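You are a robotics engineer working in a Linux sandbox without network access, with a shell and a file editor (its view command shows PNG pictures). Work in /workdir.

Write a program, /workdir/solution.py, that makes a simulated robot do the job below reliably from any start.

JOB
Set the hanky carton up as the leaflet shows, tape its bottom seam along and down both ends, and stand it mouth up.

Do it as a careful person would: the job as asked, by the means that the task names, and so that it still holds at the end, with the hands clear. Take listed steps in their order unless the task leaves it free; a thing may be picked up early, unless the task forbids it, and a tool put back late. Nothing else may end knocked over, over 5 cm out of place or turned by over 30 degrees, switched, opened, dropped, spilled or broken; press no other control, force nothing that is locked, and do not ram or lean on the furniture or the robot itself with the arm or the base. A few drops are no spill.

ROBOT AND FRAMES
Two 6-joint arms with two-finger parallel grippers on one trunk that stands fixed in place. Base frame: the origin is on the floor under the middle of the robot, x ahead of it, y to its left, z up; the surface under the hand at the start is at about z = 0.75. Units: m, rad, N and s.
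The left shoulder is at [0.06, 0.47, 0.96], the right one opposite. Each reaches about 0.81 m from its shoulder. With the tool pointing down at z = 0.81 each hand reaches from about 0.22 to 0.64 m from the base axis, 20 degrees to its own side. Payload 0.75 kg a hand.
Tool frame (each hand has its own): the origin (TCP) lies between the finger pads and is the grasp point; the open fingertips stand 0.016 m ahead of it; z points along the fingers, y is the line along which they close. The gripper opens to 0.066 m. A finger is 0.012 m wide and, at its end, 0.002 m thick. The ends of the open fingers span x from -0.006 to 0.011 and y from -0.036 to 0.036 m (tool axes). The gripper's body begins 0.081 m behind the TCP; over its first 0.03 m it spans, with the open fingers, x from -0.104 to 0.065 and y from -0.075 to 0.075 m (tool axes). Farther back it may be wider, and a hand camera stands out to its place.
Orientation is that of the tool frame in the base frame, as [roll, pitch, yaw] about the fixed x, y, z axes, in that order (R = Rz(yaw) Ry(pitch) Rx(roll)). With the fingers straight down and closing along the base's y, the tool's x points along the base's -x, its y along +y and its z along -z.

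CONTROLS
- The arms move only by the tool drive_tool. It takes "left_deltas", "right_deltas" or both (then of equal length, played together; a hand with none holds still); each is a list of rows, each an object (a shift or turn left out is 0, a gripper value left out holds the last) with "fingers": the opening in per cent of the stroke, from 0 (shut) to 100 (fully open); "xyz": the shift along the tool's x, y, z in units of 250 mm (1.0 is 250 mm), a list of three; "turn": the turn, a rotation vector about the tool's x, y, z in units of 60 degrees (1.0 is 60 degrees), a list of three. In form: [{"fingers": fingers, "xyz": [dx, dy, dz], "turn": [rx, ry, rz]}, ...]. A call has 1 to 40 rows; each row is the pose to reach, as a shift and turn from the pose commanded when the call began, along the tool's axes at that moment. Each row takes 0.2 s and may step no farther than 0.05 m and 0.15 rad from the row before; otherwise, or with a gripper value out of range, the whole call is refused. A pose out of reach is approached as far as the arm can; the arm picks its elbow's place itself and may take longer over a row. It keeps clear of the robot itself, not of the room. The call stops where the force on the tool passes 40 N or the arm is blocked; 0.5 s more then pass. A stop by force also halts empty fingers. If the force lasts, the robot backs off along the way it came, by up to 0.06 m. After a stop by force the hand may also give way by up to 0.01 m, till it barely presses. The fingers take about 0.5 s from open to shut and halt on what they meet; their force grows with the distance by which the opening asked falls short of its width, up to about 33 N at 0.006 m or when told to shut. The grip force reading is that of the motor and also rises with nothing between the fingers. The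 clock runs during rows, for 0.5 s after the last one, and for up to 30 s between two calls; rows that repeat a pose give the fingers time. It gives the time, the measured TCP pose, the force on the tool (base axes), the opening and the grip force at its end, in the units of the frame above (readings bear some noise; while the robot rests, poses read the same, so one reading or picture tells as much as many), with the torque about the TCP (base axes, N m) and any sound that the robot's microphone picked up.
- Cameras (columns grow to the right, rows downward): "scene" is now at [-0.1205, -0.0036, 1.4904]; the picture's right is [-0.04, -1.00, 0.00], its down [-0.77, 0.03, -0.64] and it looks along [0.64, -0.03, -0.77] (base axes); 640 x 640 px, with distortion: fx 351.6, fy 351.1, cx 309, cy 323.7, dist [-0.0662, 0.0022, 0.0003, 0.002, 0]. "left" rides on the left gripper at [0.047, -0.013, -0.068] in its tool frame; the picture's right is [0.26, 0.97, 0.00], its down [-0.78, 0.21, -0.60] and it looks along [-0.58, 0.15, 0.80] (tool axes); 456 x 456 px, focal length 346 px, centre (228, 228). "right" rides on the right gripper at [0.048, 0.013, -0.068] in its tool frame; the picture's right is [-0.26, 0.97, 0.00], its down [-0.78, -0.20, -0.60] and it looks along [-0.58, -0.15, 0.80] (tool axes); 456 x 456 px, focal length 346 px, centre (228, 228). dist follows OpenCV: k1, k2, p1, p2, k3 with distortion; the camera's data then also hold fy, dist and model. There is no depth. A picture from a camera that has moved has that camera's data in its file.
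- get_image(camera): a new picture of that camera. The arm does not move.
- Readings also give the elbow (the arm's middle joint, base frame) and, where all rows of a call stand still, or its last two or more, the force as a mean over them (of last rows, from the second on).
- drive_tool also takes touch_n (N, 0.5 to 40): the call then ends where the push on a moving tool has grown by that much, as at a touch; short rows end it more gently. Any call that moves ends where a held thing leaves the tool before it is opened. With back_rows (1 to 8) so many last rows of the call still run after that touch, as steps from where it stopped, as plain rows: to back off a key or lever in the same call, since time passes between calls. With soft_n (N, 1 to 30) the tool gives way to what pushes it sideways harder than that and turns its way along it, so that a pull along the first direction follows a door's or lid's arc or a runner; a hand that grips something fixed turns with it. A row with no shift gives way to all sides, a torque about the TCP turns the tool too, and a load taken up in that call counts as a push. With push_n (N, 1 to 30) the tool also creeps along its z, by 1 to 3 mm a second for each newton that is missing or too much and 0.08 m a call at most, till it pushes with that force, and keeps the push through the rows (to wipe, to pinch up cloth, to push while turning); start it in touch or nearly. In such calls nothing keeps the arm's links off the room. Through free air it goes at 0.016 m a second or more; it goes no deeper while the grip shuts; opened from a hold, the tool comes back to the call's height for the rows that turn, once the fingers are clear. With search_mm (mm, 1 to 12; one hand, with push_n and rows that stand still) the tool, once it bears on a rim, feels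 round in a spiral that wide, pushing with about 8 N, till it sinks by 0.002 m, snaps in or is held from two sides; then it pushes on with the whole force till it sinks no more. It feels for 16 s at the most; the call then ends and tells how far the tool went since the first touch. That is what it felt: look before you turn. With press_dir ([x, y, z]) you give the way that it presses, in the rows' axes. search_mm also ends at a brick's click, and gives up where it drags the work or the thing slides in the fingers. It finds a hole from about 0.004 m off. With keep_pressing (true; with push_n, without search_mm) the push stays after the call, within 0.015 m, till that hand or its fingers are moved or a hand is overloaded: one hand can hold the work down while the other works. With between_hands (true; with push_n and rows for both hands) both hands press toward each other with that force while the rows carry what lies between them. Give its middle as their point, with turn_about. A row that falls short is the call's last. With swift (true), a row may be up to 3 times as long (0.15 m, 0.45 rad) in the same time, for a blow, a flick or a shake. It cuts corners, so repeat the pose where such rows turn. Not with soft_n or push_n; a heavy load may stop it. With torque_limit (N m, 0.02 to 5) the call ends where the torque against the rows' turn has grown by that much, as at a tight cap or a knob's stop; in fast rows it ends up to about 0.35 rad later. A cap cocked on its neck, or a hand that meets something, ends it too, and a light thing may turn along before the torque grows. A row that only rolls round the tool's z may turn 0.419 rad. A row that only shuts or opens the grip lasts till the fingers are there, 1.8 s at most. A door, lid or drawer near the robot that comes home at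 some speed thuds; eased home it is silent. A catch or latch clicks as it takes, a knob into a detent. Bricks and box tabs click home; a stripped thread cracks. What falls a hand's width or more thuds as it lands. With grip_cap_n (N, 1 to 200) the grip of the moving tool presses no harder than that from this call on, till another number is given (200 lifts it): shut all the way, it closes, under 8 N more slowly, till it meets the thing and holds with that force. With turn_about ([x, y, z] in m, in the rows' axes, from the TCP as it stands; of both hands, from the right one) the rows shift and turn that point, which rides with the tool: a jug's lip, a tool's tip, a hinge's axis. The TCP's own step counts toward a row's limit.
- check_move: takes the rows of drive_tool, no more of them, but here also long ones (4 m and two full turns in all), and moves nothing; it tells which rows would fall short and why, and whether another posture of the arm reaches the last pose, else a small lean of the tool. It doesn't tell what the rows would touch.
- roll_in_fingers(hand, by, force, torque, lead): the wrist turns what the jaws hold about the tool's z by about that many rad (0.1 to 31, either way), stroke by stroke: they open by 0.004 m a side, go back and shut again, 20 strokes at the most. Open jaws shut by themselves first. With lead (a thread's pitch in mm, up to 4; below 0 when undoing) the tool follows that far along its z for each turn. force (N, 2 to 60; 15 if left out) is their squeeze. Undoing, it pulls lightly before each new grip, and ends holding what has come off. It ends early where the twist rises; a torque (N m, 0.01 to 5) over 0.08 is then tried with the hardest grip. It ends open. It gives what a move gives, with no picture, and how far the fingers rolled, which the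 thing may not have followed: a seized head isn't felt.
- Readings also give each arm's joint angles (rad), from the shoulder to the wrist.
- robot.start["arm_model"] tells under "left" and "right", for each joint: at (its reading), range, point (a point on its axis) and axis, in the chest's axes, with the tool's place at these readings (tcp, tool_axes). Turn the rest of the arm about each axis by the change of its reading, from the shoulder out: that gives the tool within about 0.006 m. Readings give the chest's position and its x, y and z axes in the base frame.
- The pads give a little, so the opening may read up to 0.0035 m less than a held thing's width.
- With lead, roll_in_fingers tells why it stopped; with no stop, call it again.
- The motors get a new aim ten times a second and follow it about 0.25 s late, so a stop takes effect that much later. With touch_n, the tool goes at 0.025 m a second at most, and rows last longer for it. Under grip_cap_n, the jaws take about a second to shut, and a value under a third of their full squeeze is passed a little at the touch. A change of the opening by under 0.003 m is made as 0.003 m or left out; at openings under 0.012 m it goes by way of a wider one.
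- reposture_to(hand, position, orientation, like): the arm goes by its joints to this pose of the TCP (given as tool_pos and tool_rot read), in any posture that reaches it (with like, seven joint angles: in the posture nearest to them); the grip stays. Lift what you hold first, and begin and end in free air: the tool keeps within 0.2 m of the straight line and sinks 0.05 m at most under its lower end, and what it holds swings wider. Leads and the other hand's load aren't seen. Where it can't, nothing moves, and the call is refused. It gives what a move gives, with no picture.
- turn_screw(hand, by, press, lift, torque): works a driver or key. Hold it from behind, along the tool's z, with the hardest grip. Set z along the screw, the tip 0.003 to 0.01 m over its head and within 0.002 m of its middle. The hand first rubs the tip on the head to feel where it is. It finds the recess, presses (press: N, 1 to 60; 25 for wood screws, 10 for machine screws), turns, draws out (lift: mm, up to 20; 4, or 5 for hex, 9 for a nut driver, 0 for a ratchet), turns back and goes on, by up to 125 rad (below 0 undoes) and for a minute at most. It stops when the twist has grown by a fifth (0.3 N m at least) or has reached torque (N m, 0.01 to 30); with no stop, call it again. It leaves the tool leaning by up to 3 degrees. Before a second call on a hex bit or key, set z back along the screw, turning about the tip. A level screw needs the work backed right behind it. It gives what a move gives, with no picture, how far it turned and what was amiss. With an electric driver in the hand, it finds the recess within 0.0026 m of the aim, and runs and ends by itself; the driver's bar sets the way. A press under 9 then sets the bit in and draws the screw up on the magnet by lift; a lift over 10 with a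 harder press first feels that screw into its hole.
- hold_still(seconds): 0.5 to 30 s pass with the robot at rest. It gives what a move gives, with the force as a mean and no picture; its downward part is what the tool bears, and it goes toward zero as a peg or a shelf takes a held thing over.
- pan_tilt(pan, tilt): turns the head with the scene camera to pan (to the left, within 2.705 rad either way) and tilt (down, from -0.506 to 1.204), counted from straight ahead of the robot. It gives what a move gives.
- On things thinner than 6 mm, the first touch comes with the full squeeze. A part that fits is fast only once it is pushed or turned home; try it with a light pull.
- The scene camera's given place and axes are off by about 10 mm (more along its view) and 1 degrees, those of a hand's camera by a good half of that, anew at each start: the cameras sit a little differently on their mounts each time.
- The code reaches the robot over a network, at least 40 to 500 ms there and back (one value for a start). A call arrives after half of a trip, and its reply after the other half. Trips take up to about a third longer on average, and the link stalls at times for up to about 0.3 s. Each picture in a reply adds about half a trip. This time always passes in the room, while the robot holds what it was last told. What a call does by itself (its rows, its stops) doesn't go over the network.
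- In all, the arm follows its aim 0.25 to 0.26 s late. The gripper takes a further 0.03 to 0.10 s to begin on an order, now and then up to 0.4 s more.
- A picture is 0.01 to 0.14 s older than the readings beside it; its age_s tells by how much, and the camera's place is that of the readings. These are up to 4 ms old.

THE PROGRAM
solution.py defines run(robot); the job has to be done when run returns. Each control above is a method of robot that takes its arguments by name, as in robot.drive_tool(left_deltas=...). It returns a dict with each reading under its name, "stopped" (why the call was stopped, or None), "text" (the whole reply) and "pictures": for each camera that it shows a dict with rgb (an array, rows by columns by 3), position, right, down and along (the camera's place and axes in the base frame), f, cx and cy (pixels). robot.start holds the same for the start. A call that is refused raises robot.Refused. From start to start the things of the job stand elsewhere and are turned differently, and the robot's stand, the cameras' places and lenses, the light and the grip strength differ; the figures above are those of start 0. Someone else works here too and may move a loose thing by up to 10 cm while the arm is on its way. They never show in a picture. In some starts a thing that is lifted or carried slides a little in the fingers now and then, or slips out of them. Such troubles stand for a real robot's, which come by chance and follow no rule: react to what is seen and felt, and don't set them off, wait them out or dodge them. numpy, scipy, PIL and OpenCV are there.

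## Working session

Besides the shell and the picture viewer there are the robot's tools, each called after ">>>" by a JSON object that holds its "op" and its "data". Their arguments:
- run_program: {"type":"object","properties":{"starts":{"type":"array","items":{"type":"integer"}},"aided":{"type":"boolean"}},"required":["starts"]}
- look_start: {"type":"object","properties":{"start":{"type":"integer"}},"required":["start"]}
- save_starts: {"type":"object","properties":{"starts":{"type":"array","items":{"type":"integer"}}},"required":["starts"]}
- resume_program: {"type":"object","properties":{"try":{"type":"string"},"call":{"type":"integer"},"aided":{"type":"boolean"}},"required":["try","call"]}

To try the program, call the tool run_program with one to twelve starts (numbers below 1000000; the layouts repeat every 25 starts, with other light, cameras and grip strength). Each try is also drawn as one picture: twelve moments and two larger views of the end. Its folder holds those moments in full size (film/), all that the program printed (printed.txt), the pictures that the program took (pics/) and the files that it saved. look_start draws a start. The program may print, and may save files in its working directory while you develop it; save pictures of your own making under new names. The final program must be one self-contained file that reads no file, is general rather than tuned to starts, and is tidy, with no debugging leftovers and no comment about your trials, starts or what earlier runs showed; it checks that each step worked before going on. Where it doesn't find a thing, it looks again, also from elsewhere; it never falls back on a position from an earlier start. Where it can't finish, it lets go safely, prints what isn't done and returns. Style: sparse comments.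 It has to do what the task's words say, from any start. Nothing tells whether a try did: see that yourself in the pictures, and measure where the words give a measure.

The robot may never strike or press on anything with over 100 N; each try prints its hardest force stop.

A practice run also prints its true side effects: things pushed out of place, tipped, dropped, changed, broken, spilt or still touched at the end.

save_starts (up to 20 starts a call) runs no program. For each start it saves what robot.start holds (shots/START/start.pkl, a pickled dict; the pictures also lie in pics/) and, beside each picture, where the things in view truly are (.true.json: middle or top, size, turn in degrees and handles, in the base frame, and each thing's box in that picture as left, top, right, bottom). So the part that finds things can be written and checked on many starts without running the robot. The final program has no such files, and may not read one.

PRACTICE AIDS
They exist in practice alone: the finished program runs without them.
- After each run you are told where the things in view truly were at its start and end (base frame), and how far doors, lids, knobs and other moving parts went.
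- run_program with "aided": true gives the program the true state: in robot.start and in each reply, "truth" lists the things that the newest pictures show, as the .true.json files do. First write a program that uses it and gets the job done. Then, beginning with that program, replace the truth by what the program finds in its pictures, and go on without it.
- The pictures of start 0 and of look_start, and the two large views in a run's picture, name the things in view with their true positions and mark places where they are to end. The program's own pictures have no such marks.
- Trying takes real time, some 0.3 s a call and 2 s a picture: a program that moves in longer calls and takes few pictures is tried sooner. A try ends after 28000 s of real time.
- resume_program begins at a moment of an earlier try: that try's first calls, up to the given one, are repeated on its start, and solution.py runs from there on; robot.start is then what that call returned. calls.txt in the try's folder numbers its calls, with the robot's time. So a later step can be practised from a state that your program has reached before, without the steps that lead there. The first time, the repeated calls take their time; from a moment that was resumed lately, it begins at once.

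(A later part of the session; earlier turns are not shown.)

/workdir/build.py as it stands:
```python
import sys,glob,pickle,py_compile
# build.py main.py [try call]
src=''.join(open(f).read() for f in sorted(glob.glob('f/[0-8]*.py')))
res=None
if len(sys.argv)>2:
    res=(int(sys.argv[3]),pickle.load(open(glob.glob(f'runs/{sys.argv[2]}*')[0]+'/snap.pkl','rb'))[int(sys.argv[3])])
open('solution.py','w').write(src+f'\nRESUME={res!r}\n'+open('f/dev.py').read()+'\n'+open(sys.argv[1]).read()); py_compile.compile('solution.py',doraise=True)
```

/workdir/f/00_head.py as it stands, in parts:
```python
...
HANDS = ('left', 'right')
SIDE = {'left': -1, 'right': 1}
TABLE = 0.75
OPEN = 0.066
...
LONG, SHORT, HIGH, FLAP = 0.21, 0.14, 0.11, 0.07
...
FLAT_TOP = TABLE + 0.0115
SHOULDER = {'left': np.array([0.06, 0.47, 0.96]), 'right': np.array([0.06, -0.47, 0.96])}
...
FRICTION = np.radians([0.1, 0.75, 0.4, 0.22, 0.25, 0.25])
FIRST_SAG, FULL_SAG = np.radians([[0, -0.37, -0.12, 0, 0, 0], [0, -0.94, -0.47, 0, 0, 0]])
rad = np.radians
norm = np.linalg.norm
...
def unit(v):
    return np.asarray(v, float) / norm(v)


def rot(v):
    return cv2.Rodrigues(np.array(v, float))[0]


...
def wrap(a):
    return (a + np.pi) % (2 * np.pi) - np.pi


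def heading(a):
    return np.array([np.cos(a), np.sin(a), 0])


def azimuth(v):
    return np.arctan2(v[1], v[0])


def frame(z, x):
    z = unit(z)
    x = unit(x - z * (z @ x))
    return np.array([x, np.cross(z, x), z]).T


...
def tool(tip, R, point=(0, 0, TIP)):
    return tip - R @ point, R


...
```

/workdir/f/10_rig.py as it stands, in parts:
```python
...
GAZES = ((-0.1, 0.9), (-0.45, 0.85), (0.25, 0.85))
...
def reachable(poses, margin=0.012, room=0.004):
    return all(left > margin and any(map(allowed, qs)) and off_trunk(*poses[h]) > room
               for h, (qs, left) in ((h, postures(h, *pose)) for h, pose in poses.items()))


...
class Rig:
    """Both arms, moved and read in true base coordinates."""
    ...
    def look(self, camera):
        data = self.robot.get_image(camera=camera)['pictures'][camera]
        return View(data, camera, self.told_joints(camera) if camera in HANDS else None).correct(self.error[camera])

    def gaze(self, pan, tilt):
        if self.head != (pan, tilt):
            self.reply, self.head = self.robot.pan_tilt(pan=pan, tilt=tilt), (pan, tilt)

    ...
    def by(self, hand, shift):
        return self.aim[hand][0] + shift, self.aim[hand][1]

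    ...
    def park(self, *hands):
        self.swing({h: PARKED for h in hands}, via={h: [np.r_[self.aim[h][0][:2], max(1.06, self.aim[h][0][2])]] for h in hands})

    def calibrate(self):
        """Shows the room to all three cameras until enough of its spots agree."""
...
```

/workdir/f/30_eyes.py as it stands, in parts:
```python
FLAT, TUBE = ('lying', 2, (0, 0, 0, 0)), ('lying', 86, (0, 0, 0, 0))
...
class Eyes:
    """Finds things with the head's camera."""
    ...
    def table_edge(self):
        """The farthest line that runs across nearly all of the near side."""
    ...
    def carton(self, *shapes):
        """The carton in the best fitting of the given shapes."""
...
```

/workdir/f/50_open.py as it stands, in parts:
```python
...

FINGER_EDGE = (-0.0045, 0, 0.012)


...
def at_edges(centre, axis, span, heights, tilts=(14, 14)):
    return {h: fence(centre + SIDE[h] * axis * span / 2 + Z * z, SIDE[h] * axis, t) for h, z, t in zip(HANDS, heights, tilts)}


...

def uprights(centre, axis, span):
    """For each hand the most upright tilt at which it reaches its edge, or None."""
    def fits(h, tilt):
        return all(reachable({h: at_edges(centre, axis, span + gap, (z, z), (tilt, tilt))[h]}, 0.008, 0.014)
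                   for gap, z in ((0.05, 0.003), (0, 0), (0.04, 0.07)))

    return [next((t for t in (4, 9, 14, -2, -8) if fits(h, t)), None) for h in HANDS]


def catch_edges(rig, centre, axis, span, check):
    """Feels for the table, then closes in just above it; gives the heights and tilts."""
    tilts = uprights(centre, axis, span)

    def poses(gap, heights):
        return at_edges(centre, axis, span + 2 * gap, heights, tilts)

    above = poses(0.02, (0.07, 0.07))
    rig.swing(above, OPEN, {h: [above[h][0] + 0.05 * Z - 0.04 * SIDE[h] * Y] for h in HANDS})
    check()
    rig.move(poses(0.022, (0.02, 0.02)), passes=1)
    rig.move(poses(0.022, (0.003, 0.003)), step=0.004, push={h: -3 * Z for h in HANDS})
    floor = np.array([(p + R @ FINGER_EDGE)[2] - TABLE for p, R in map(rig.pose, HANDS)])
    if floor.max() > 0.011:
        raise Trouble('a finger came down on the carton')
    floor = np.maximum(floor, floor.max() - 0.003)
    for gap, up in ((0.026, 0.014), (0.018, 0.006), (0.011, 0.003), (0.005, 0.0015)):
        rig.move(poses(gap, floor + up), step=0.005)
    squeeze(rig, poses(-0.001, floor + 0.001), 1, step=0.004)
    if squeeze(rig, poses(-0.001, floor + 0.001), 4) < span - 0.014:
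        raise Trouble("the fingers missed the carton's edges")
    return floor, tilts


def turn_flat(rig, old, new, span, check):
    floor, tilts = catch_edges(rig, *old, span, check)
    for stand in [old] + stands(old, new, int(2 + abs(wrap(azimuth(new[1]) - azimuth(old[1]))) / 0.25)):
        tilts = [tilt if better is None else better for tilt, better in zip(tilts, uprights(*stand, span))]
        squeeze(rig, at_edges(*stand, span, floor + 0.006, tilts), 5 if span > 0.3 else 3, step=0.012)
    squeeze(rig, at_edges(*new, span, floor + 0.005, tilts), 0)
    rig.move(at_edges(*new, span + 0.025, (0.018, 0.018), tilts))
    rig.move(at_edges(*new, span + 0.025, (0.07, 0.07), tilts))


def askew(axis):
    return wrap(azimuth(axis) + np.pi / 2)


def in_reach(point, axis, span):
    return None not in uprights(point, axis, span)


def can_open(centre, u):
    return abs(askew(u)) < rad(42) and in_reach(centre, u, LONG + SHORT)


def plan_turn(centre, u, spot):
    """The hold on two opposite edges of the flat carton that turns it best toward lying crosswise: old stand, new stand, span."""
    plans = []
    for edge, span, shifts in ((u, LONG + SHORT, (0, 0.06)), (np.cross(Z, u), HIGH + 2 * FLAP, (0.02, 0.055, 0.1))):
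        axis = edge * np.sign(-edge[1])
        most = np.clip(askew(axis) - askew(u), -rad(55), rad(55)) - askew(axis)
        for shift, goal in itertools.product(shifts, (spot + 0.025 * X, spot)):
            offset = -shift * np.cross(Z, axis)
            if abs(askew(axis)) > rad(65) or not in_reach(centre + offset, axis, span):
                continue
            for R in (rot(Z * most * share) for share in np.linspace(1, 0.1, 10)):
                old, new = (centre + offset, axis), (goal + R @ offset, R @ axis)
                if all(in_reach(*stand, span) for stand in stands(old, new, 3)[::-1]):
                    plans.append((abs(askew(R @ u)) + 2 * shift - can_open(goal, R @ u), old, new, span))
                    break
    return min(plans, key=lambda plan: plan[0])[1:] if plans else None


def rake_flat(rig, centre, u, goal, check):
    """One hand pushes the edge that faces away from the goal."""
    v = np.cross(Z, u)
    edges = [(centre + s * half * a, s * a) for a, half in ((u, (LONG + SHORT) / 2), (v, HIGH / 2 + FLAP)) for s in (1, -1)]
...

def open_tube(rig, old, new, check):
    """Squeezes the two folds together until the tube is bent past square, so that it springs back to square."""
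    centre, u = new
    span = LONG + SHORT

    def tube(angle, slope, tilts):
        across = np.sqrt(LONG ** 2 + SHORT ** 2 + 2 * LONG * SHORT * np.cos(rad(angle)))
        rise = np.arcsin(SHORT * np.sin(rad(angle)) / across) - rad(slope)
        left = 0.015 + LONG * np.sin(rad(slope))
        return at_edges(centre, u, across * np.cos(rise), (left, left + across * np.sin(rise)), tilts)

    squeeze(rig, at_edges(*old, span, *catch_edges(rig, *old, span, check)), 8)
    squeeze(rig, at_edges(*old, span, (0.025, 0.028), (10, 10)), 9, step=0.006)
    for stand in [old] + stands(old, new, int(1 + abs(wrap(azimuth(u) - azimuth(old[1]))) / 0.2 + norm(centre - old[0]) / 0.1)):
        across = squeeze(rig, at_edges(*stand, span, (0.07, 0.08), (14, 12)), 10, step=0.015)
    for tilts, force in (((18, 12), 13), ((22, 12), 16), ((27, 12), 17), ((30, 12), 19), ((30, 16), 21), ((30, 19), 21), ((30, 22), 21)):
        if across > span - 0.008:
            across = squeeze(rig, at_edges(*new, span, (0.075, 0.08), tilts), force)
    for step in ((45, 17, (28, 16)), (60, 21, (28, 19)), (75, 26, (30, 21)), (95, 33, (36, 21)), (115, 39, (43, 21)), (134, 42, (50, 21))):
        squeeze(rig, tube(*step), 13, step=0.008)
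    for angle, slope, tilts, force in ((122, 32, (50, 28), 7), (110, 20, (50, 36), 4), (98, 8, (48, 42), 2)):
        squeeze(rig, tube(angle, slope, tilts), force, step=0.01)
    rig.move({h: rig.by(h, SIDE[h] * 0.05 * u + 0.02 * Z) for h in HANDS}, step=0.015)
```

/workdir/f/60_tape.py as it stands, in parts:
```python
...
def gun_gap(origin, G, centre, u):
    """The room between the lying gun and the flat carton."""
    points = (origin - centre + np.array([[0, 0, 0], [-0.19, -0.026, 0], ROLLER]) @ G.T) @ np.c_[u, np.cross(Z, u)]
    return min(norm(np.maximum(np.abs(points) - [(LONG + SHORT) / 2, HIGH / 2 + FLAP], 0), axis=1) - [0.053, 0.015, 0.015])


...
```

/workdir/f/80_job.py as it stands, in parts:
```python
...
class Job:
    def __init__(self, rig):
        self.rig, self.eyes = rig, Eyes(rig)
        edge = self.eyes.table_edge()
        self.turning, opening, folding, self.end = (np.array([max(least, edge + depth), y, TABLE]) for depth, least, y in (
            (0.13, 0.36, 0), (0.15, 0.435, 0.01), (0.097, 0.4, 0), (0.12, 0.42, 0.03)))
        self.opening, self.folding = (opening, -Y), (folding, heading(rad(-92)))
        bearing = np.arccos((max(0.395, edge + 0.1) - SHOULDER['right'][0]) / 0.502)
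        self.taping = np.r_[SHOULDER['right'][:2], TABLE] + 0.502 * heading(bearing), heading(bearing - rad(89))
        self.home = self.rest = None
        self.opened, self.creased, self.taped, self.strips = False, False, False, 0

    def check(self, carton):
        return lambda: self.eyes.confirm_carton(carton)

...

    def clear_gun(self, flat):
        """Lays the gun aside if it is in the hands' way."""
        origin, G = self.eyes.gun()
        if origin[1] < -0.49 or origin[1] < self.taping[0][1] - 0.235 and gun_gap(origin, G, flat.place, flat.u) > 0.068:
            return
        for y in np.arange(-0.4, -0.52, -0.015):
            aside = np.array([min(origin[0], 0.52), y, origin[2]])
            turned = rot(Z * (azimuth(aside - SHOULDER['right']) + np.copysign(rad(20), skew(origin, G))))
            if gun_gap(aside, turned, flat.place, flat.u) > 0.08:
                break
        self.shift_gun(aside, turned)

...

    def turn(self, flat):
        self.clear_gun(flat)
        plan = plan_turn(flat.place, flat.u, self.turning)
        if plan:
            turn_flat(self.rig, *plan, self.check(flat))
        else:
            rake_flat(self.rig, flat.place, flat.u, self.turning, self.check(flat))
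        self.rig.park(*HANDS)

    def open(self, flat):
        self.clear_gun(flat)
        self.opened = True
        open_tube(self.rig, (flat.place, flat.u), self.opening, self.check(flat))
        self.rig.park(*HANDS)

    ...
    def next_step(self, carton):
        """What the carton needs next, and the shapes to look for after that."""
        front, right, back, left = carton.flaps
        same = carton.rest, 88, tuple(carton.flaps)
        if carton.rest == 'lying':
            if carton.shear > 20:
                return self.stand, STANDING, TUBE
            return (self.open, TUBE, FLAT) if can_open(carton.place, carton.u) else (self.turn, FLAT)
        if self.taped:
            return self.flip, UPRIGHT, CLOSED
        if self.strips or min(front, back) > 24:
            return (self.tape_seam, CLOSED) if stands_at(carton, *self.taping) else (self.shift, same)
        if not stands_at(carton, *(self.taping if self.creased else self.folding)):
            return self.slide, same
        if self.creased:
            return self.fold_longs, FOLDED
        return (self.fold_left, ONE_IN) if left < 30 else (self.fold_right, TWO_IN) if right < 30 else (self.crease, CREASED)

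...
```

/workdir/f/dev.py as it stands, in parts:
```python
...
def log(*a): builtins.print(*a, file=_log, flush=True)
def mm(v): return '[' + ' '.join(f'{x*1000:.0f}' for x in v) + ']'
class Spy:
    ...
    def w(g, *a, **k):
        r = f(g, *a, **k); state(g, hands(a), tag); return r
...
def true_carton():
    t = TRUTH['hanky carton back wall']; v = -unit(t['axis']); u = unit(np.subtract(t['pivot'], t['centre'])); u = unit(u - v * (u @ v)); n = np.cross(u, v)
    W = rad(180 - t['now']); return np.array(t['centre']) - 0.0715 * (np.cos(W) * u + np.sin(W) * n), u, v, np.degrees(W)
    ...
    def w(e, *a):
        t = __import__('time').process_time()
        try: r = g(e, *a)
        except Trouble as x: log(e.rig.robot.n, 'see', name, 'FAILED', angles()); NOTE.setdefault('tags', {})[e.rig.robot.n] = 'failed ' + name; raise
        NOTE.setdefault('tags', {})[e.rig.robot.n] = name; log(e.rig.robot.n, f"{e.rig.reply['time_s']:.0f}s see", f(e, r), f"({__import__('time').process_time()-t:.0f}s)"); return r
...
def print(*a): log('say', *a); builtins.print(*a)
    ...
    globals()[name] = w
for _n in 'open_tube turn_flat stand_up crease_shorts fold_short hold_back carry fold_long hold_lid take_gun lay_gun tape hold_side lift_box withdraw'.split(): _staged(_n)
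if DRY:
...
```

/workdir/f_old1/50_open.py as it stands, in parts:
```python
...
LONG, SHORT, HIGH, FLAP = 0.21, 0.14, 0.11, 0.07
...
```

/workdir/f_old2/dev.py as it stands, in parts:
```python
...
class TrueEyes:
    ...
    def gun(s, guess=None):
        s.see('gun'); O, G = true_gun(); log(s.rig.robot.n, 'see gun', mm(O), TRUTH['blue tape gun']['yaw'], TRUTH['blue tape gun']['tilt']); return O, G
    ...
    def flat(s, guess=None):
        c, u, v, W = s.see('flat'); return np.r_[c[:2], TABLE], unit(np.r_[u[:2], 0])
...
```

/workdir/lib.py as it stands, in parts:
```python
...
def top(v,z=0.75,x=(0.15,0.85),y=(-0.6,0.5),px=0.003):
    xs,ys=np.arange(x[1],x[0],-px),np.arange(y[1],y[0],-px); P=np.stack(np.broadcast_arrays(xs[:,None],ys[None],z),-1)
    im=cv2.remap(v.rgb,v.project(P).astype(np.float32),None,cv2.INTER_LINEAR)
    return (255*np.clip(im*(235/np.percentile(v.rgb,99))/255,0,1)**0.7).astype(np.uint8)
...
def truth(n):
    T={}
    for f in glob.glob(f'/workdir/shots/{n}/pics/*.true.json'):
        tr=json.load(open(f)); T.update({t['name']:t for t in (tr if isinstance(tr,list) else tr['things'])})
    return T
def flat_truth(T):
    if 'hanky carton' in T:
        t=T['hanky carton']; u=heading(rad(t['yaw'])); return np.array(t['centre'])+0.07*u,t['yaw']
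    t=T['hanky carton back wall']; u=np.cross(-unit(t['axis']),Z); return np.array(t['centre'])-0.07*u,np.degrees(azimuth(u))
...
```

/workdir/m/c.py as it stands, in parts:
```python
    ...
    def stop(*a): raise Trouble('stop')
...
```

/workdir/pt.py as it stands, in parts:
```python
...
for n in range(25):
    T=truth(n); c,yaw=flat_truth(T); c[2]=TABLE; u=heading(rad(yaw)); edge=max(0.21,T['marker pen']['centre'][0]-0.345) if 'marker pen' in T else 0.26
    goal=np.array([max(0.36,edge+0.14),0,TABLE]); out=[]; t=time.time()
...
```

```bash
cd /workdir && sed -i 's/\[0, -0.94, -0.47, 0, 0, 0\]/[0, -0.8, -0.36, 0, 0, 0]/' f/00_head.py && python3 - <<'E'
s=open('f/50_open.py').read()
s=s.replace('''def can_open(centre, u):
    return abs(askew(u)) < rad(42) and in_reach(centre, u, LONG + SHORT)


def plan_turn(centre, u, spot):''','''def can_catch(point, axis, span, front):
    """Each hand also needs a fingertip behind the table's front edge to feel for the top."""
    return point[0] - (span / 2 + 0.024) * abs(axis[0]) + 0.033 * abs(axis[1]) > front + 0.012 and in_reach(point, axis, span)


def can_open(centre, u, front):
    return abs(askew(u)) < rad(42) and can_catch(centre, u, LONG + SHORT, front)


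def plan_turn(centre, u, spot, front):''')
s=s.replace("(u, LONG + SHORT, (0, 0.06))","(u, LONG + SHORT, (0, 0.03, 0.06, -0.03))")
s=s.replace("(0.02, 0.055, 0.1))):","(0.02, 0.055, 0.1, -0.02))):")
s=s.replace("not in_reach(centre + offset, axis, span):","not can_catch(centre + offset, axis, span, front):")
s=s.replace("abs(askew(R @ u)) + 2 * shift - can_open(goal, R @ u)","abs(askew(R @ u)) + 2 * abs(shift) - can_open(goal, R @ u, front)")
open('f/50_open.py','w').write(s)
s=open('f/80_job.py').read()
s=s.replace("edge = self.eyes.table_edge()","edge = self.front = self.eyes.table_edge()")
s=s.replace("plan_turn(flat.place, flat.u, self.turning)","plan_turn(flat.place, flat.u, self.turning, self.front)")
s=s.replace("can_open(carton.place, carton.u)","can_open(carton.place, carton.u, self.front)")
open('f/80_job.py','w').write(s)
E
cat > t11.py <<'E'
from lib import *
rng=np.random.default_rng(int(sys.argv[2]) if len(sys.argv)>2 else 0)
class Fake:
    def swing(s,*a,**k): pass
    def move(s,ways,**k): s.w=getattr(s,'w',[])+[ways]
def edge_of(n):
    T=truth(n); return [0.22,0.27,0.32][int(round((T['marker pen']['centre'][0]-0.555)/0.05))] if 'marker pen' in T else 0.27
moved=float(sys.argv[1]); res=collections.Counter()
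for n in range(25):
    c0,yaw=flat_truth(truth(n)); e=edge_of(n); spot=np.array([max(0.36,e+0.13),0,TABLE]); out=[]
    for rep in range(3 if moved else 2):
        c=np.r_[c0[:2],TABLE]+moved*rng.uniform(0.3,1)*heading(rng.uniform(0,7)); u=heading(rad(yaw)+rng.normal()*(0.15 if moved else 0.02)); seq=''
        if c[0]<e+0.03: c[0]=e+0.03
        for k in range(7):
            if can_open(c,u,e): seq+='O'; break
            p=plan_turn(c,u,spot,e)
            if p:
                (o,a),(w,b),span=p; R=rot(Z*(azimuth(b)-azimuth(a))); c=w+R@(c-o)+np.r_[rng.normal(size=2)*0.007,0]; u=rot(Z*rng.normal()*0.04)@R@u; seq+='L' if span>0.3 else 's'
            else:
                f=Fake()
                try: rake_flat(f,c,u,spot,lambda:0)
                except Trouble: seq+='X'; break
                a,b=list(f.w[1].values())[0]; d=b[0]-a[0]; d[2]=0; c=c+d*(1-0.014/norm(d)); seq+='r'
        out.append(seq); res[len(seq) if seq[-1]=='O' else 'fail']+=1
    print(n,e,(c0[:2]*1000).round().astype(int),round(yaw),*out,end=' | ' if n%2==0 else '\n')
print(res)
E
(python3 t11.py 0 > /tmp/a.txt &) ; python3 t11.py 0.1 > /tmp/b.txt; sleep 5; cat /tmp/a.txt; echo; cat /tmp/b.txt
```

```text
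0 0.27 [497 -16] -83 O O | 1 0.22 [ 419 -212] -69 O O
2 0.22 [410  -6] -168 sLO sO | 3 0.27 [ 437 -193] -63 O O
4 0.22 [409  75] -98 O O | 5 0.32 [ 514 -106] -97 LO O
6 0.27 [457   8] -97 O O | 7 0.32 [388  34] 7 sO sO
8 0.22 [414  -4] -113 O O | 9 0.27 [449  29] -69 O O
10 0.22 [ 387 -139] -81 O O | 11 0.27 [464 -54] -80 O O
12 0.27 [444 -62] -86 O O | 13 0.27 [ 457 -149] -65 O O
14 0.32 [501  22] -91 O O | 15 0.27 [484   2] -2 sO sO
16 0.22 [ 405 -136] -104 O O | 17 0.27 [468   3] 78 LsO LsO
18 0.27 [ 476 -167] -87 O O | 19 0.27 [ 426 -139] -74 O O
20 0.27 [ 422 -109] -118 LO LO | 21 0.22 [ 403 -107] -98 O O
22 0.22 [399  24] -140 sLO sO | 23 0.27 [402 -88] -79 O O
24 0.22 [ 380 -142] -72 O O | Counter({1: 37, 2: 9, 3: 4})

0 0.27 [497 -16] -83 O O O | 1 0.22 [ 419 -212] -69 rO LO O
2 0.22 [410  -6] -168 sO sLO sO | 3 0.27 [ 437 -193] -63 O LO O
4 0.22 [409  75] -98 O O O | 5 0.32 [ 514 -106] -97 O LO O
6 0.27 [457   8] -97 O O O | 7 0.32 [388  34] 7 sLO sO sX
8 0.22 [414  -4] -113 O LO O | 9 0.27 [449  29] -69 O O O
10 0.22 [ 387 -139] -81 O O O | 11 0.27 [464 -54] -80 LO O O
12 0.27 [444 -62] -86 O O O | 13 0.27 [ 457 -149] -65 O O O
14 0.32 [501  22] -91 O LO O | 15 0.27 [484   2] -2 ssO sO sO
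16 0.22 [ 405 -136] -104 O LO LO | 17 0.27 [468   3] 78 LsO LsO LsO
18 0.27 [ 476 -167] -87 LO O O | 19 0.27 [ 426 -139] -74 O O O
20 0.27 [ 422 -109] -118 rLO LO sO | 21 0.22 [ 403 -107] -98 O O O
22 0.22 [399  24] -140 X LO ssO | 23 0.27 [402 -88] -79 O O O
24 0.22 [ 380 -142] -72 O LO O | Counter({1: 46, 2: 19, 3: 8, 'fail': 2})
```

```bash
cd /workdir && python3 - <<'E'
s=open('t11.py').read()
a=s.index("def edge_of")
s=s[:a]+'''res=collections.Counter(); bad=[]
for n in range(int(sys.argv[1])):
    e=rng.choice([0.22,0.27,0.32,0.32]); spot=np.array([max(0.36,e+0.13),0,TABLE])
    c=np.array([min(e+rng.uniform(0.06,0.27),0.58),rng.uniform(-0.27,0.14),TABLE]); u=heading(rng.uniform(-np.pi,np.pi) if n%2 else rad(rng.normal()*20-88)); seq=''; c0,u0=c,u
    for k in range(7):
        if can_open(c,u,e): seq+='O'; break
        p=plan_turn(c,u,spot,e)
        if p:
            (o,a),(w,b),span=p; R=rot(Z*(azimuth(b)-azimuth(a))); c=w+R@(c-o)+np.r_[rng.normal(size=2)*0.007,0]; u=rot(Z*rng.normal()*0.04)@R@u; seq+='L' if span>0.3 else 's'
        else:
            f=Fake()
            try: rake_flat(f,c,u,spot,lambda:0)
            except Trouble: seq+='X'; break
            a,b=list(f.w[1].values())[0]; d=b[0]-a[0]; d[2]=0; c=c+d*(1-0.014/norm(d)); seq+='r'
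    res[len(seq) if seq[-1]=='O' else 'fail']+=1
    if seq[-1]!='O' or len(seq)>5: print(e,(c0[:2]*1000).round(),round(np.degrees(azimuth(u0))),seq,(c[:2]*1000).round(),round(np.degrees(azimuth(u))))
print(res)
'''
open('t11.py','w').write(s)
E
(python3 t11.py 120 1 > /tmp/a.txt &) ; python3 t11.py 120 2 > /tmp/b.txt; sleep 8; cat /tmp/a.txt /tmp/b.txt | sort
```

```text
0.22 [ 285. -250.] 57 rX [ 222. -208.] 57
0.22 [ 291. -135.] -52 rX [252. -84.] -52
0.22 [ 328. -203.] -55 rrX [243. -83.] -55
0.22 [289. -15.] -45 X [289. -15.] -45
0.22 [312. -93.] 61 X [312. -93.] 61
0.22 [331. -78.] -126 rX [313. -65.] -126
0.27 [ 335. -222.] -50 rrX [ 252. -122.] -50
0.27 [ 421. -268.] -116 rrrX [523. -60.] -116
0.27 [ 530. -211.] -114 rrX [587. -83.] -114
0.27 [346.  87.] 133 X [346.  87.] 133
0.32 [ 388. -264.] 141 rrrX [542. -74.] 141
0.32 [ 415. -220.] 113 LsX [442. -13.] -127
0.32 [ 418. -144.] 116 LssX [447.  -5.] -128
0.32 [ 454. -112.] -150 sX [448.  -2.] -128
0.32 [ 485. -255.] 120 rLX [448.   6.] 133
0.32 [ 495. -151.] -142 sX [450.   4.] -127
0.32 [ 509. -154.] -123 rX [558. -78.] -123
0.32 [ 515. -259.] -149 rrsX [447.   9.] -134
0.32 [ 531. -216.] -6 rsX [435.   1.] -51
0.32 [ 534. -155.] 111 LssX [443. -11.] -128
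0.32 [ 539. -121.] 56 rX [567. -79.] 56
0.32 [ 539. -197.] 116 LsX [442.  -4.] -127
0.32 [ 540. -205.] -108 rrX [592. -46.] -108
0.32 [ 540. -259.] -19 rrX [599. -89.] -19
0.32 [ 542. -244.] -109 rrrX [607. -54.] -109
0.32 [ 544. -248.] 16 rsX [455.   0.] -51
0.32 [ 553. -132.] 68 rX [584. -54.] 68
0.32 [ 553. -203.] -45 rX [ 603. -153.] -45
0.32 [ 561. -169.] 150 rX [607. -92.] 150
0.32 [ 570. -173.] -118 rX [613. -94.] -118
0.32 [ 573. -165.] -121 rX [614. -98.] -121
0.32 [ 580. -162.] 77 rrX [609. -36.] 77
0.32 [ 580. -169.] -98 rX [592. -80.] -98
0.32 [ 580. -207.] 6 rsX [444.   7.] -54
0.32 [394. 125.] 52 rLX [444.   7.] 46
0.32 [409. -42.] 27 ssX [446.  -5.] -53
0.32 [443.  64.] -137 rX [478.  26.] -137
0.32 [528. 134.] -58 rX [566.  73.] -58
0.32 [580.  -6.] -52 X [580.  -6.] -52
Counter({1: 40, 2: 35, 3: 17, 'fail': 16, 4: 10, 5: 2})
Counter({1: 44, 2: 31, 'fail': 23, 3: 11, 4: 8, 5: 3})
```

```bash
cd /workdir && cat > m/d.py <<'E'
def main(robot):
    g=Rig(robot); g.calibrate(); e=Eyes(g); g.gaze(*GAZES[0])
    def truth():
        g.look('scene'); c,u,v,W=true_carton(); log('   true',mm(c[:2]),round(np.degrees(azimuth(u))),W); return np.r_[c[:2],TABLE],u
    for hand,F,shift,turn,off in (('right',8,(-0.04,0,0),0,0),('right',15,(0.0,0.04,0),0,0),('right',15,(0,0,0),-50,0),('left',20,(0,0,0),-50,0),('right',15,(-0.03,-0.03,0),0,0.07)):
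        c,u=truth(); p=c+off*unit(np.r_[(SHOULDER[hand]-c)[:2],0]); r=unit(np.r_[(p-SHOULDER[hand])[:2],0])
        R=rot(Z*rad(-turn/2))@frame(-Z,-r); top=np.r_[p[:2],FLAT_TOP]
        g.swing({hand:tool(top+0.05*Z,R)},OPEN)
        g.move({hand:tool(top+0.015*Z,R)},passes=1)
        g.move({hand:tool(top+0.002*Z,R)},step=0.005,push={hand:-F/3*Z})
        g.move({hand:tool(top+0.002*Z+shift,rot(Z*rad(turn))@R)},step=0.008,push={hand:-F/3*Z})
        g.move({hand:g.aim[hand]}); g.move({hand:g.by(hand,0.05*Z)}); g.park(hand)
    truth()
E
python3 build.py m/d.py
```

```text
(no output)
```

>>> {"op": "run_program", "data": {"starts": [117], "aided": true}}

```text
start 117: the program ran to its end; ended at 58 s after 30 calls; force stops 0; side effects: none; picture: runs/089_start117/film.png
truly, at the start (base frame, m): hanky carton middle [0.453, -0.065, 0.751], turned 78.0 degrees; hanky carton back top flap middle [0.393, 0.091, 0.76], turned to 0.0 degrees (shut 90.0, open 0.0); hanky carton back wall middle [0.481, 0.072, 0.76], turned to 178.0 degrees (shut 90.0, open 0.0); hanky carton front top flap middle [0.364, -0.046, 0.751], turned to 0.0 degrees (shut 90.0, open 0.0); hanky carton left top flap middle [0.36, -0.081, 0.757], turned to 0.0 degrees (shut 90.0, open 0.0); hanky carton left wall middle [0.445, -0.099, 0.757], turned to 2.0 degrees (shut 90.0, open 0.0); blue tape gun middle [0.539, -0.447, 0.779], turned -18.0 degrees; hanky carton back bottom flap middle [0.57, 0.053, 0.76], turned to 0.0 degrees (shut 90.0, open 0.0); hanky carton front bottom flap middle [0.541, -0.083, 0.751], turned to 0.0 degrees (shut 90.0, open 0.0); hanky carton left bottom flap middle [0.531, -0.117, 0.757], turned to 0.0 degrees (shut 90.0, open 0.0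); marker pen middle [0.655, 0.225, 0.759], turned 7.0 degrees; new tape roll middle [0.655, 0.315, 0.774], turned -90.0 degrees
truly, at the end (base frame, m): hanky carton middle [0.453, -0.065, 0.751], turned 78.0 degrees; hanky carton left wall middle [0.445, -0.099, 0.757], turned to 2.0 degrees (shut 90.0, open 0.0); hanky carton back wall middle [0.481, 0.072, 0.76], turned to 178.0 degrees (shut 90.0, open 0.0); hanky carton front top flap middle [0.364, -0.046, 0.751], turned to 0.0 degrees (shut 90.0, open 0.0); hanky carton front bottom flap middle [0.541, -0.083, 0.751], turned to 0.0 degrees (shut 90.0, open 0.0); hanky carton left top flap middle [0.36, -0.081, 0.757], turned to 0.0 degrees (shut 90.0, open 0.0); hanky carton left bottom flap middle [0.531, -0.117, 0.757], turned to 0.0 degrees (shut 90.0, open 0.0); hanky carton back top flap middle [0.393, 0.091, 0.76], turned to 0.0 degrees (shut 90.0, open 0.0); hanky carton back bottom flap middle [0.57, 0.053, 0.76], turned to 0.0 degrees (shut 90.0, open 0.0); marker pen middle [0.655, 0.225, 0.759], turned 7.0 degrees; new tape roll middle [0.655, 0.315, 0.774], turned -90.0 degrees; carton leaflet middle [0.871, -0.144, 0.883], turned -74.0 degrees; blue tape gun middle [0.539, -0.447, 0.779], turned -18.0 degrees
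truly, parts that move: hanky carton back top flap turns from 90 (shut) to 0 (open) degrees: 0 at the start, 0 to 0 on the way, 0 at the end; hanky carton back wall turns from 90 (shut) to 0 (open) degrees: 178 at the start, 178 to 178 on the way, 178 at the end; hanky carton front top flap turns from 90 (shut) to 0 (open) degrees: 0 at the start, 0 to 0 on the way, 0 at the end; hanky carton left top flap turns from 90 (shut) to 0 (open) degrees: 0 at the start, 0 to 0 on the way, 0 at the end; hanky carton left wall turns from 90 (shut) to 0 (open) degrees: 2 at the start, 2 to 2 on the way, 2 at the end; hanky carton back bottom flap turns from 90 (shut) to 0 (open) degrees: 0 at the start, 0 to 0 on the way, 0 at the end; hanky carton front bottom flap turns from 90 (shut) to 0 (open) degrees: 0 at the start, 0 to 0 on the way, 0 at the end; hanky carton left bottom flap turns from 90 (shut) to 0 (open) degrees: 0 at the start, 0 to 0 on the way, 0 at the end
```

```bash
cd /workdir && grep -v ' sw \|agree' runs/089*/log.txt | awk '/true/{print; k=0; next} {k++; if(k==2||k==3)print}' | cut -c1-130
```

```text
   true [466 2] 78 2.0
ENDED OutOfReach('a pose is out of reach')
```

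```bash
cd /workdir && sed -i 's/R=rot(Z\*rad(-turn\/2))@frame(-Z,-r)/R=rot(Z*rad(-turn\/2))@frame(-Z+0.55*r,-r)/' m/d.py && python3 build.py m/d.py 089 30 2>/dev/null || echo nosnap; python3 build.py m/d.py
```

```text
(no output)
```

>>> {"op": "run_program", "data": {"starts": [117], "aided": true}}

```text
start 117: the program ran to its end; ended at 127 s after 73 calls; force stops 0; side effects: none; picture: runs/090_start117/film.png
truly, at the start (base frame, m): hanky carton middle [0.453, -0.065, 0.751], turned 78.0 degrees; hanky carton back top flap middle [0.393, 0.091, 0.76], turned to 0.0 degrees (shut 90.0, open 0.0); hanky carton back wall middle [0.481, 0.072, 0.76], turned to 178.0 degrees (shut 90.0, open 0.0); hanky carton front top flap middle [0.364, -0.046, 0.751], turned to 0.0 degrees (shut 90.0, open 0.0); hanky carton left top flap middle [0.36, -0.081, 0.757], turned to 0.0 degrees (shut 90.0, open 0.0); hanky carton left wall middle [0.445, -0.099, 0.757], turned to 2.0 degrees (shut 90.0, open 0.0); blue tape gun middle [0.539, -0.447, 0.779], turned -18.0 degrees; hanky carton back bottom flap middle [0.57, 0.053, 0.76], turned to 0.0 degrees (shut 90.0, open 0.0); hanky carton front bottom flap middle [0.541, -0.083, 0.751], turned to 0.0 degrees (shut 90.0, open 0.0); hanky carton left bottom flap middle [0.531, -0.117, 0.757], turned to 0.0 degrees (shut 90.0, open 0.0); marker pen middle [0.655, 0.225, 0.759], turned 7.0 degrees; new tape roll middle [0.655, 0.315, 0.774], turned -90.0 degrees
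truly, at the end (base frame, m): blue tape gun middle [0.539, -0.447, 0.779], turned -18.0 degrees; new tape roll middle [0.655, 0.315, 0.774], turned -90.0 degrees; hanky carton back top flap middle [0.35, 0.128, 0.76], turned to 0.0 degrees (shut 90.0, open 0.0)
truly, parts that move: hanky carton back top flap turns from 90 (shut) to 0 (open) degrees: 0 at the start, 0 to 0 on the way, 0 at the end; hanky carton back wall turns from 90 (shut) to 0 (open) degrees: 178 at the start, 178 to 178 on the way, 178 at the end; hanky carton front top flap turns from 90 (shut) to 0 (open) degrees: 0 at the start, 0 to 0.1 on the way, 0.1 at the end; hanky carton left top flap turns from 90 (shut) to 0 (open) degrees: 0 at the start, 0 to 0 on the way, 0 at the end; hanky carton left wall turns from 90 (shut) to 0 (open) degrees: 2 at the start, 2 to 2 on the way, 2 at the end; hanky carton back bottom flap turns from 90 (shut) to 0 (open) degrees: 0 at the start, 0 to 0 on the way, 0 at the end; hanky carton front bottom flap turns from 90 (shut) to 0 (open) degrees: 0 at the start, 0 to 0.1 on the way, 0.1 at the end; hanky carton left bottom flap turns from 90 (shut) to 0 (open) degrees: 0 at the start, 0 to 0 on the way, 0 at the end
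```

```bash
cd /workdir && grep -v ' sw \|agree' runs/090*/log.txt | awk '/true|ENDED/{print; k=0; next} {k++; if(k==2||k==3)print}' | cut -c1-130
```

```text
   true [466 2] 78 2.0
32 60s m r[460 -5 777] e[-1 -2 -0] F[-2 -4 12] W=2  [454 -63 751] 78/0
33 61s m r[431 -10 778] e[10 -6 0] F[5 4 5] W=2  [428 -66 751] 78/0
   true [428 8] 77 2.0
41 74s m r[422 0 777] e[-2 -2 -0] F[-4 -6 20] W=2  [414 -57 751] 77/0
42 76s m r[437 31 777] e[13 -11 -0] F[-4 -13 20] W=2  [428 -27 751] 76/0
   true [431 52] 76 2.0
50 89s m r[428 43 777] e[-1 -1 -1] F[-4 -5 18] W=2  [415 -13 751] 76/0
51 92s m r[424 47 777] e[0 -1 -0] F[-4 -7 16] W=2  [410 -10 751] 72/0
   true [432 56] 72 2.0
59 104s m l[423 61 779] e[-2 2 1] F[-7 7 25] W=2  [412 -10 751] 72/0
60 107s m l[427 59 779] e[-3 -4 1] F[-7 6 22] W=2  [411 -7 751] 70/0
   true [436 58] 70 2.0
68 119s m r[389 -8 775] e[-2 -2 -2] F[-4 -4 18] W=2  [413 -6 751] 70/0
69 121s m r[364 -39 776] e[4 -3 -1] F[4 6 5] W=2  [389 -34 751] 71/0
   true [412 30] 70 2.0
```

```bash
cd /workdir && python3 - <<'E'
s=open('f/50_open.py').read()
a=s.index("def turn_flat("); b=s.index("def open_tube(")
s=s[:a]+'''def askew(axis):
    return wrap(azimuth(axis) + np.pi / 2)


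def can_open(centre, u, front):
    """Both hands have to reach the folds, with their fingertips behind the table's front edge."""
    nearest = centre[0] - ((LONG + SHORT) / 2 + 0.026) * abs(u[0]) - OPEN / 2
    return abs(askew(u)) < rad(30) and nearest > front and None not in uprights(centre, u)


def drag_flat(rig, centre, u, goal, front, check):
    """Fingertips pressed on the flat carton slide it to the goal; if both hands reach it, they turn it crosswise there."""
    def poses(place, angle, height):
        tips = {h: np.r_[(place + rot(Z * angle) @ spot)[:2], FLAT_TOP + height] for h, spot in spots.items()}
        ahead = {h: heading(azimuth(tip - SHOULDER[h])) for h, tip in tips.items()}
        return {h: tool(tip, frame(0.75 * ahead[h] - Z, -ahead[h])) for h, tip in tips.items()}

    turn, inset = np.clip(-askew(u), -rad(95), rad(95)), max(front + 0.085 - centre[0], 0) * X
    spots = {h: inset + SIDE[h] * 0.08 * heading(-np.pi / 2 - turn / 2) for h in HANDS}
    if not reachable(poses(centre, 0, 0.05)):
        hand = HANDS[int(centre[1] < 0)]
        turn, spots = 0, {hand: inset + 0.05 * heading(azimuth(SHOULDER[hand] - centre))}
    rig.swing(poses(centre, 0, 0.06), 0.02, {h: [p + 0.06 * Z] for h, (p, _) in poses(centre, 0, 0.06).items()})
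    check()
    rig.move(poses(centre, 0, 0.015), passes=1)
    for place, angles in ((centre, [0]), (goal, np.linspace(0, turn, int(abs(turn) / 0.25) + 2))):
        stops = [poses(place, angle, 0.002) for angle in angles]
        rig.move({h: [stop[h] for stop in stops] for h in spots}, step=0.01, push={h: -4 * Z for h in spots})
    rig.move(poses(goal, turn, 0.004))
    rig.move(poses(goal, turn, 0.06))


'''+s[b:]
s=s.replace('''def uprights(centre, axis, span):
    """For each hand the most upright tilt at which it reaches its edge, or None."""
    def fits(h, tilt):
        return all(reachable({h: at_edges(centre, axis, span + gap, (z, z), (tilt, tilt))[h]}, 0.008, 0.014)''','''def uprights(centre, axis):
    """For each hand the most upright tilt at which it reaches its fold, or None."""
    def fits(h, tilt):
        return all(reachable({h: at_edges(centre, axis, SPAN + gap, (z, z), (tilt, tilt))[h]}, 0.008, 0.014)''')
s=s.replace("def catch_edges(rig, centre, axis, span, check):","def catch_edges(rig, centre, axis, check):")
s=s.replace("    tilts = uprights(centre, axis, span)\n","    tilts = uprights(centre, axis)\n")
s=s.replace("at_edges(centre, axis, span + 2 * gap, heights, tilts)","at_edges(centre, axis, SPAN + 2 * gap, heights, tilts)")
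s=s.replace("4) < span - 0.014:","4) < SPAN - 0.014:")
s=s.replace("    span = LONG + SHORT\n","")
s=s.replace("at_edges(*old, span, *catch_edges(rig, *old, span, check))","at_edges(*old, SPAN, *catch_edges(rig, *old, check))")
s=s.replace("at_edges(*old, span,","at_edges(*old, SPAN,").replace("at_edges(*stand, span,","at_edges(*stand, SPAN,").replace("at_edges(*new, span,","at_edges(*new, SPAN,").replace("across > span -","across > SPAN -")
s=s.replace("((LONG + SHORT) / 2 + 0.026)","(SPAN / 2 + 0.026)")
s=s.replace("FINGER_EDGE = (-0.0045, 0, 0.012)\n","SPAN = LONG + SHORT\nFINGER_EDGE = (-0.0045, 0, 0.012)\n")
open('f/50_open.py','w').write(s)
s=open('f/60_tape.py').read()
s=s.replace("[(LONG + SHORT) / 2, HIGH / 2 + FLAP]","[SPAN / 2, HIGH / 2 + FLAP]")
open('f/60_tape.py','w').write(s)
s=open('f/80_job.py').read()
a=s.index("    def clear_gun("); b=s.index("        for y in np.arange(-0.4, -0.52")
s=s[:a]+'''    def clear_gun(self, flat):
        """Lays the gun aside, out of the hands' way."""
        origin, G = self.eyes.gun()
'''+s[b:]
s=s.replace("gun_gap(aside, turned, flat.place, flat.u) > 0.08","gun_gap(aside, turned, flat.place, flat.u) > 0.03")
a=s.index("    def turn(self, flat):"); b=s.index("        self.opened = True")
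s=s[:a]+'''    def drag(self, flat):
        drag_flat(self.rig, flat.place, flat.u, self.turning, self.front, self.check(flat))
        self.rig.park(*HANDS)

    def open(self, flat):
'''+s[b:]
s=s.replace('''            return (self.open, TUBE, FLAT) if can_open(carton.place, carton.u, self.front) else (self.turn, FLAT)
''','''            origin, G = self.eyes.gun()
            if origin[1] > self.taping[0][1] - 0.235:
                return self.clear_gun, FLAT
            free = gun_gap(origin, G, carton.place, carton.u) > 0.068 and can_open(carton.place, carton.u, self.front)
            return (self.open, TUBE, FLAT) if free else (self.drag, FLAT)
''')
open('f/80_job.py','w').write(s)
s=open('f/dev.py').read().replace("open_tube turn_flat","open_tube drag_flat")
open('f/dev.py','w').write(s)
E
grep -n 'span' f/50_open.py | head
cat > m/d.py <<'E'
def main(robot):
    g=Rig(robot); g.calibrate(); j=Job(g); JOB[:]=[j]
    def truth():
        g.look('scene'); c,u,v,W=true_carton(); log('   true',mm(c[:2]),round(np.degrees(azimuth(u))),W); return np.r_[c[:2],TABLE],u
    c,u=truth(); 
    def go(goal,turn):
        c,u=truth(); log('   want',mm(goal[:2]),round(np.degrees(azimuth(u)))+turn); drag_flat(g,c,heading(rad(-90-turn)),goal,j.front,lambda:0); g.park(*HANDS)
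    for k in range(2):
        c,u=truth(); go(j.turning,int(np.clip(-np.degrees(askew(u)),-95,95)))
    go(j.turning+[0.1,0.1,0],0); go(j.turning,90); go(j.turning+[-0.05,0.03,0],-40); go(j.turning,-50); go(j.turning+[0.08,-0.13,0],0); go(j.turning,20)
    truth()
E
python3 build.py m/d.py
```

```text
14:def at_edges(centre, axis, span, heights, tilts=(14, 14)):
15:    return {h: fence(centre + SIDE[h] * axis * span / 2 + Z * z, SIDE[h] * axis, t) for h, z, t in zip(HANDS, heights, tilts)}
```

>>> {"op": "run_program", "data": {"starts": [117,102], "aided": true}}

```text
start 117: the program ran to its end; ended at 185 s after 99 calls; force stops 0; side effects: hanky carton left top is still touched; hanky carton back bottom is still touched; picture: runs/091_start117/film.png
truly, at the start (base frame, m): hanky carton middle [0.453, -0.065, 0.751], turned 78.0 degrees; hanky carton back top flap middle [0.393, 0.091, 0.76], turned to 0.0 degrees (shut 90.0, open 0.0); hanky carton back wall middle [0.481, 0.072, 0.76], turned to 178.0 degrees (shut 90.0, open 0.0); hanky carton front top flap middle [0.364, -0.046, 0.751], turned to 0.0 degrees (shut 90.0, open 0.0); hanky carton left top flap middle [0.36, -0.081, 0.757], turned to 0.0 degrees (shut 90.0, open 0.0); hanky carton left wall middle [0.445, -0.099, 0.757], turned to 2.0 degrees (shut 90.0, open 0.0); blue tape gun middle [0.539, -0.447, 0.779], turned -18.0 degrees; hanky carton back bottom flap middle [0.57, 0.053, 0.76], turned to 0.0 degrees (shut 90.0, open 0.0); hanky carton front bottom flap middle [0.541, -0.083, 0.751], turned to 0.0 degrees (shut 90.0, open 0.0); hanky carton left bottom flap middle [0.531, -0.117, 0.757], turned to 0.0 degrees (shut 90.0, open 0.0); marker pen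 middle [0.655, 0.225, 0.759], turned 7.0 degrees; new tape roll middle [0.655, 0.315, 0.774], turned -90.0 degrees
truly, at the end (base frame, m): hanky carton back bottom flap middle [0.476, -0.152, 0.759], turned to 0.6 degrees (shut 90.0, open 0.0); hanky carton front top flap middle [0.469, 0.077, 0.751], turned to 0.0 degrees (shut 90.0, open 0.0); hanky carton left top flap middle [0.439, 0.095, 0.757], turned to 0.4 degrees (shut 90.0, open 0.0); hanky carton right bottom flap middle [0.506, -0.17, 0.754], turned to -0.1 degrees (shut 90.0, open 0.0); hanky carton left wall middle [0.388, 0.024, 0.757], turned to 2.0 degrees (shut 90.0, open 0.0); hanky carton back wall middle [0.529, -0.079, 0.76], turned to 178.0 degrees (shut 90.0, open 0.0); hanky carton front bottom flap middle [0.363, -0.069, 0.752], turned to 0.1 degrees (shut 90.0, open 0.0); hanky carton back top flap middle [0.582, -0.006, 0.759], turned to 0.4 degrees (shut 90.0, open 0.0); hanky carton left bottom flap middle [0.336, -0.046, 0.757], turned to 0.2 degrees (shut 90.0, open 0.0); marker pen middle [0.668, 0.236, 0.759], turned -21.0 degrees; new tape roll middle [0.655, 0.315, 0.774], turned -90.0 degrees; blue tape gun middle [0.539, -0.447, 0.779], turned -18.0 degrees; carton leaflet middle [0.887, -0.139, 0.883], turned -78.0 degrees
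truly, parts that move: hanky carton back top flap turns from 90 (shut) to 0 (open) degrees: 0 at the start, -1.8 to 0.6 on the way, 0.4 at the end; hanky carton back wall turns from 90 (shut) to 0 (open) degrees: 178 at the start, 178 to 178 on the way, 178 at the end; hanky carton front top flap turns from 90 (shut) to 0 (open) degrees: 0 at the start, 0 to 0.2 on the way, 0 at the end; hanky carton left top flap turns from 90 (shut) to 0 (open) degrees: 0 at the start, 0 to 0.4 on the way, 0.4 at the end; hanky carton left wall turns from 90 (shut) to 0 (open) degrees: 2 at the start, 2 to 2 on the way, 2 at the end; hanky carton back bottom flap turns from 90 (shut) to 0 (open) degrees: 0 at the start, 0 to 0.7 on the way, 0.6 at the end; hanky carton front bottom flap turns from 90 (shut) to 0 (open) degrees: 0 at the start, 0 to 0.1 on the way, 0.1 at the end; hanky carton left bottom flap turns from 90 (shut) to 0 (open) degrees: 0 at the start, 0 to 0.3 on the way, 0.2 at the end

start 102: the program ran to its end; ended at 120 s after 64 calls; force stops 0; side effects: hanky carton left is still touched; hanky carton back bottom is still touched; picture: runs/091_start102/film.png
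truly, at the start (base frame, m): hanky carton back top flap middle [0.359, -0.109, 0.76], turned to 0.0 degrees (shut 90.0, open 0.0); hanky carton front bottom flap middle [0.46, 0.096, 0.751], turned to 0.0 degrees (shut 90.0, open 0.0); hanky carton left bottom flap middle [0.495, 0.1, 0.757], turned to 0.0 degrees (shut 90.0, open 0.0); marker pen middle [0.555, 0.275, 0.759], turned 7.0 degrees; hanky carton back bottom flap middle [0.323, 0.068, 0.76], turned to 0.0 degrees (shut 90.0, open 0.0); hanky carton back wall middle [0.341, -0.02, 0.76], turned to 178.0 degrees (shut 90.0, open 0.0); new tape roll middle [0.555, 0.365, 0.774], turned -90.0 degrees; hanky carton front top flap middle [0.496, -0.081, 0.751], turned to 0.0 degrees (shut 90.0, open 0.0); hanky carton right wall middle [0.306, -0.027, 0.754], turned to 2.0 degrees (shut 90.0, open 0.0); hanky carton left top flap middle [0.53, -0.071, 0.757], turned to 0.0 degrees (shut 90.0, open 0.0); hanky carton left wall middle [0.513, 0.014, 0.757], turned to 2.0 degrees (shut 90.0, open 0.0); blue tape gun middle [0.463, -0.434, 0.779], turned -1.0 degrees; carton leaflet middle [0.758, -0.119, 0.883], turned -94.0 degrees
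truly, at the end (base frame, m): hanky carton back bottom flap middle [0.313, -0.025, 0.759], turned to 0.5 degrees (shut 90.0, open 0.0); hanky carton left wall middle [0.411, 0.146, 0.757], turned to 2.0 degrees (shut 90.0, open 0.0); hanky carton front top flap middle [0.5, 0.106, 0.752], turned to 0.1 degrees (shut 90.0, open 0.0); hanky carton left top flap middle [0.498, 0.141, 0.757], turned to 0.0 degrees (shut 90.0, open 0.0); hanky carton back wall middle [0.403, -0.029, 0.76], turned to 178.0 degrees (shut 90.0, open 0.0); hanky carton front bottom flap middle [0.319, 0.115, 0.752], turned to 0.1 degrees (shut 90.0, open 0.0); hanky carton left bottom flap middle [0.324, 0.15, 0.757], turned to 0.1 degrees (shut 90.0, open 0.0); hanky carton back top flap middle [0.494, -0.033, 0.759], turned to 0.4 degrees (shut 90.0, open 0.0); marker pen middle [0.555, 0.278, 0.759], turned 0.0 degrees; new tape roll middle [0.555, 0.365, 0.774], turned -90.0 degrees; carton leaflet middle [0.758, -0.119, 0.883], turned -94.0 degrees; blue tape gun middle [0.463, -0.434, 0.779], turned -1.0 degrees
truly, parts that move: hanky carton back top flap turns from 90 (shut) to 0 (open) degrees: 0 at the start, 0 to 0.4 on the way, 0.4 at the end; hanky carton front bottom flap turns from 90 (shut) to 0 (open) degrees: 0 at the start, 0 to 0.1 on the way, 0.1 at the end; hanky carton left bottom flap turns from 90 (shut) to 0 (open) degrees: 0 at the start, 0 to 0.4 on the way, 0.1 at the end; hanky carton back bottom flap turns from 90 (shut) to 0 (open) degrees: 0 at the start, 0 to 0.5 on the way, 0.5 at the end; hanky carton back wall turns from 90 (shut) to 0 (open) degrees: 178 at the start, 178 to 178 on the way, 178 at the end; hanky carton front top flap turns from 90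 (shut) to 0 (open) degrees: 0 at the start, 0 to 0.1 on the way, 0.1 at the end; hanky carton right wall turns from 90 (shut) to 0 (open) degrees: 2 at the start, 2 to 2 on the way, 2 at the end; hanky carton left top flap turns from 90 (shut) to 0 (open) degrees: 0 at the start, 0 to 0 on the way, 0 at the end
```

```bash
cd /workdir && for d in runs/091*; do grep 'true\|want\|ENDED\|!!' $d/log.txt | uniq | tr -s ' ' | tr '\n' ' ' | sed 's/ want/\n want/g'; echo; grep -A12 Traceback $d/printed.txt; done; grep -A6 -m1 'drag_flat' runs/091_start117/log.txt | cut -c1-150
```

```text
 true [411 -6] -168 2.0 
 want [360 0] -90  true [348 20] -95 2.0 
 want [360 0] -90  true [350 -3] -92 2.0 
 want [460 100] -92  true [462 98] -94 2.0 
 want [360 0] -4  !! 64 drive_tool right hand out of reach, approached as far as the arm can: row 10 (row 10: the arm can't take that pose from this posture; short by 0.004 m and 0.017 rad) ENDED OutOfReach('a pose is out of reach') 
 true [466 2] 78 2.0 
 want [446 0] -17  true [459 -19] 1 2.0 
 want [446 0] -90  true [460 -33] -58 2.0 
 want [546 100] -58  true [550 98] -58 2.0 
 want [446 0] 32  true [430 13] 18 2.0 
 want [396 30] -22  true [407 21] -13 2.0 
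 want [446 0] -63  true [460 -8] -46 2.0 
 want [526 -130] -46  true [522 -130] -42 2.0 
 want [446 0] -22  !! 99 drive_tool right hand out of reach, approached as far as the arm can: row 13 (row 13: the arm can't take that pose from this posture; short by 0.009 m and 0.017 rad) ENDED OutOfReach('a pose is out of reach') 
-- drag_flat
34 61s sw l[402 64 836] e[1 0 2] F[1 -1 1] w20 r[518 -60 835] e[0 -2 0] F[0 0 1] w20 W=2  [453 -65 751] 78/0
36 63s m l[401 63 790] e[0 -0 1] F[0 -0 2] r[515 -59 787] e[-2 -0 -3] F[-3 -4 2] W=2  [453 -65 751] 78/0
37 64s m l[399 63 778] e[-2 -1 2] F[-4 4 18] r[517 -59 776] e[-1 -1 0] F[-8 -8 16] W=2  [454 -65 751] 79/0
38 68s m l[498 61 778] e[-0 0 2] F[-7 8 18] r[392 -71 776] e[10 -10 0] F[3 0 4] W=2  [397 -32 751] 8/0
39 69s m l[499 61 779] e[1 1 1] F[-1 1 1] r[374 -58 777] e[-7 3 -1] F[1 1 -2] W=2  [391 -21 751] 1/0
40 70s m l[499 62 834] e[1 2 -0] F[0 0 -2] r[380 -63 831] e[-2 -2 -3] F[0 -0 -3] W=2  [391 -21 751] 1/0
```

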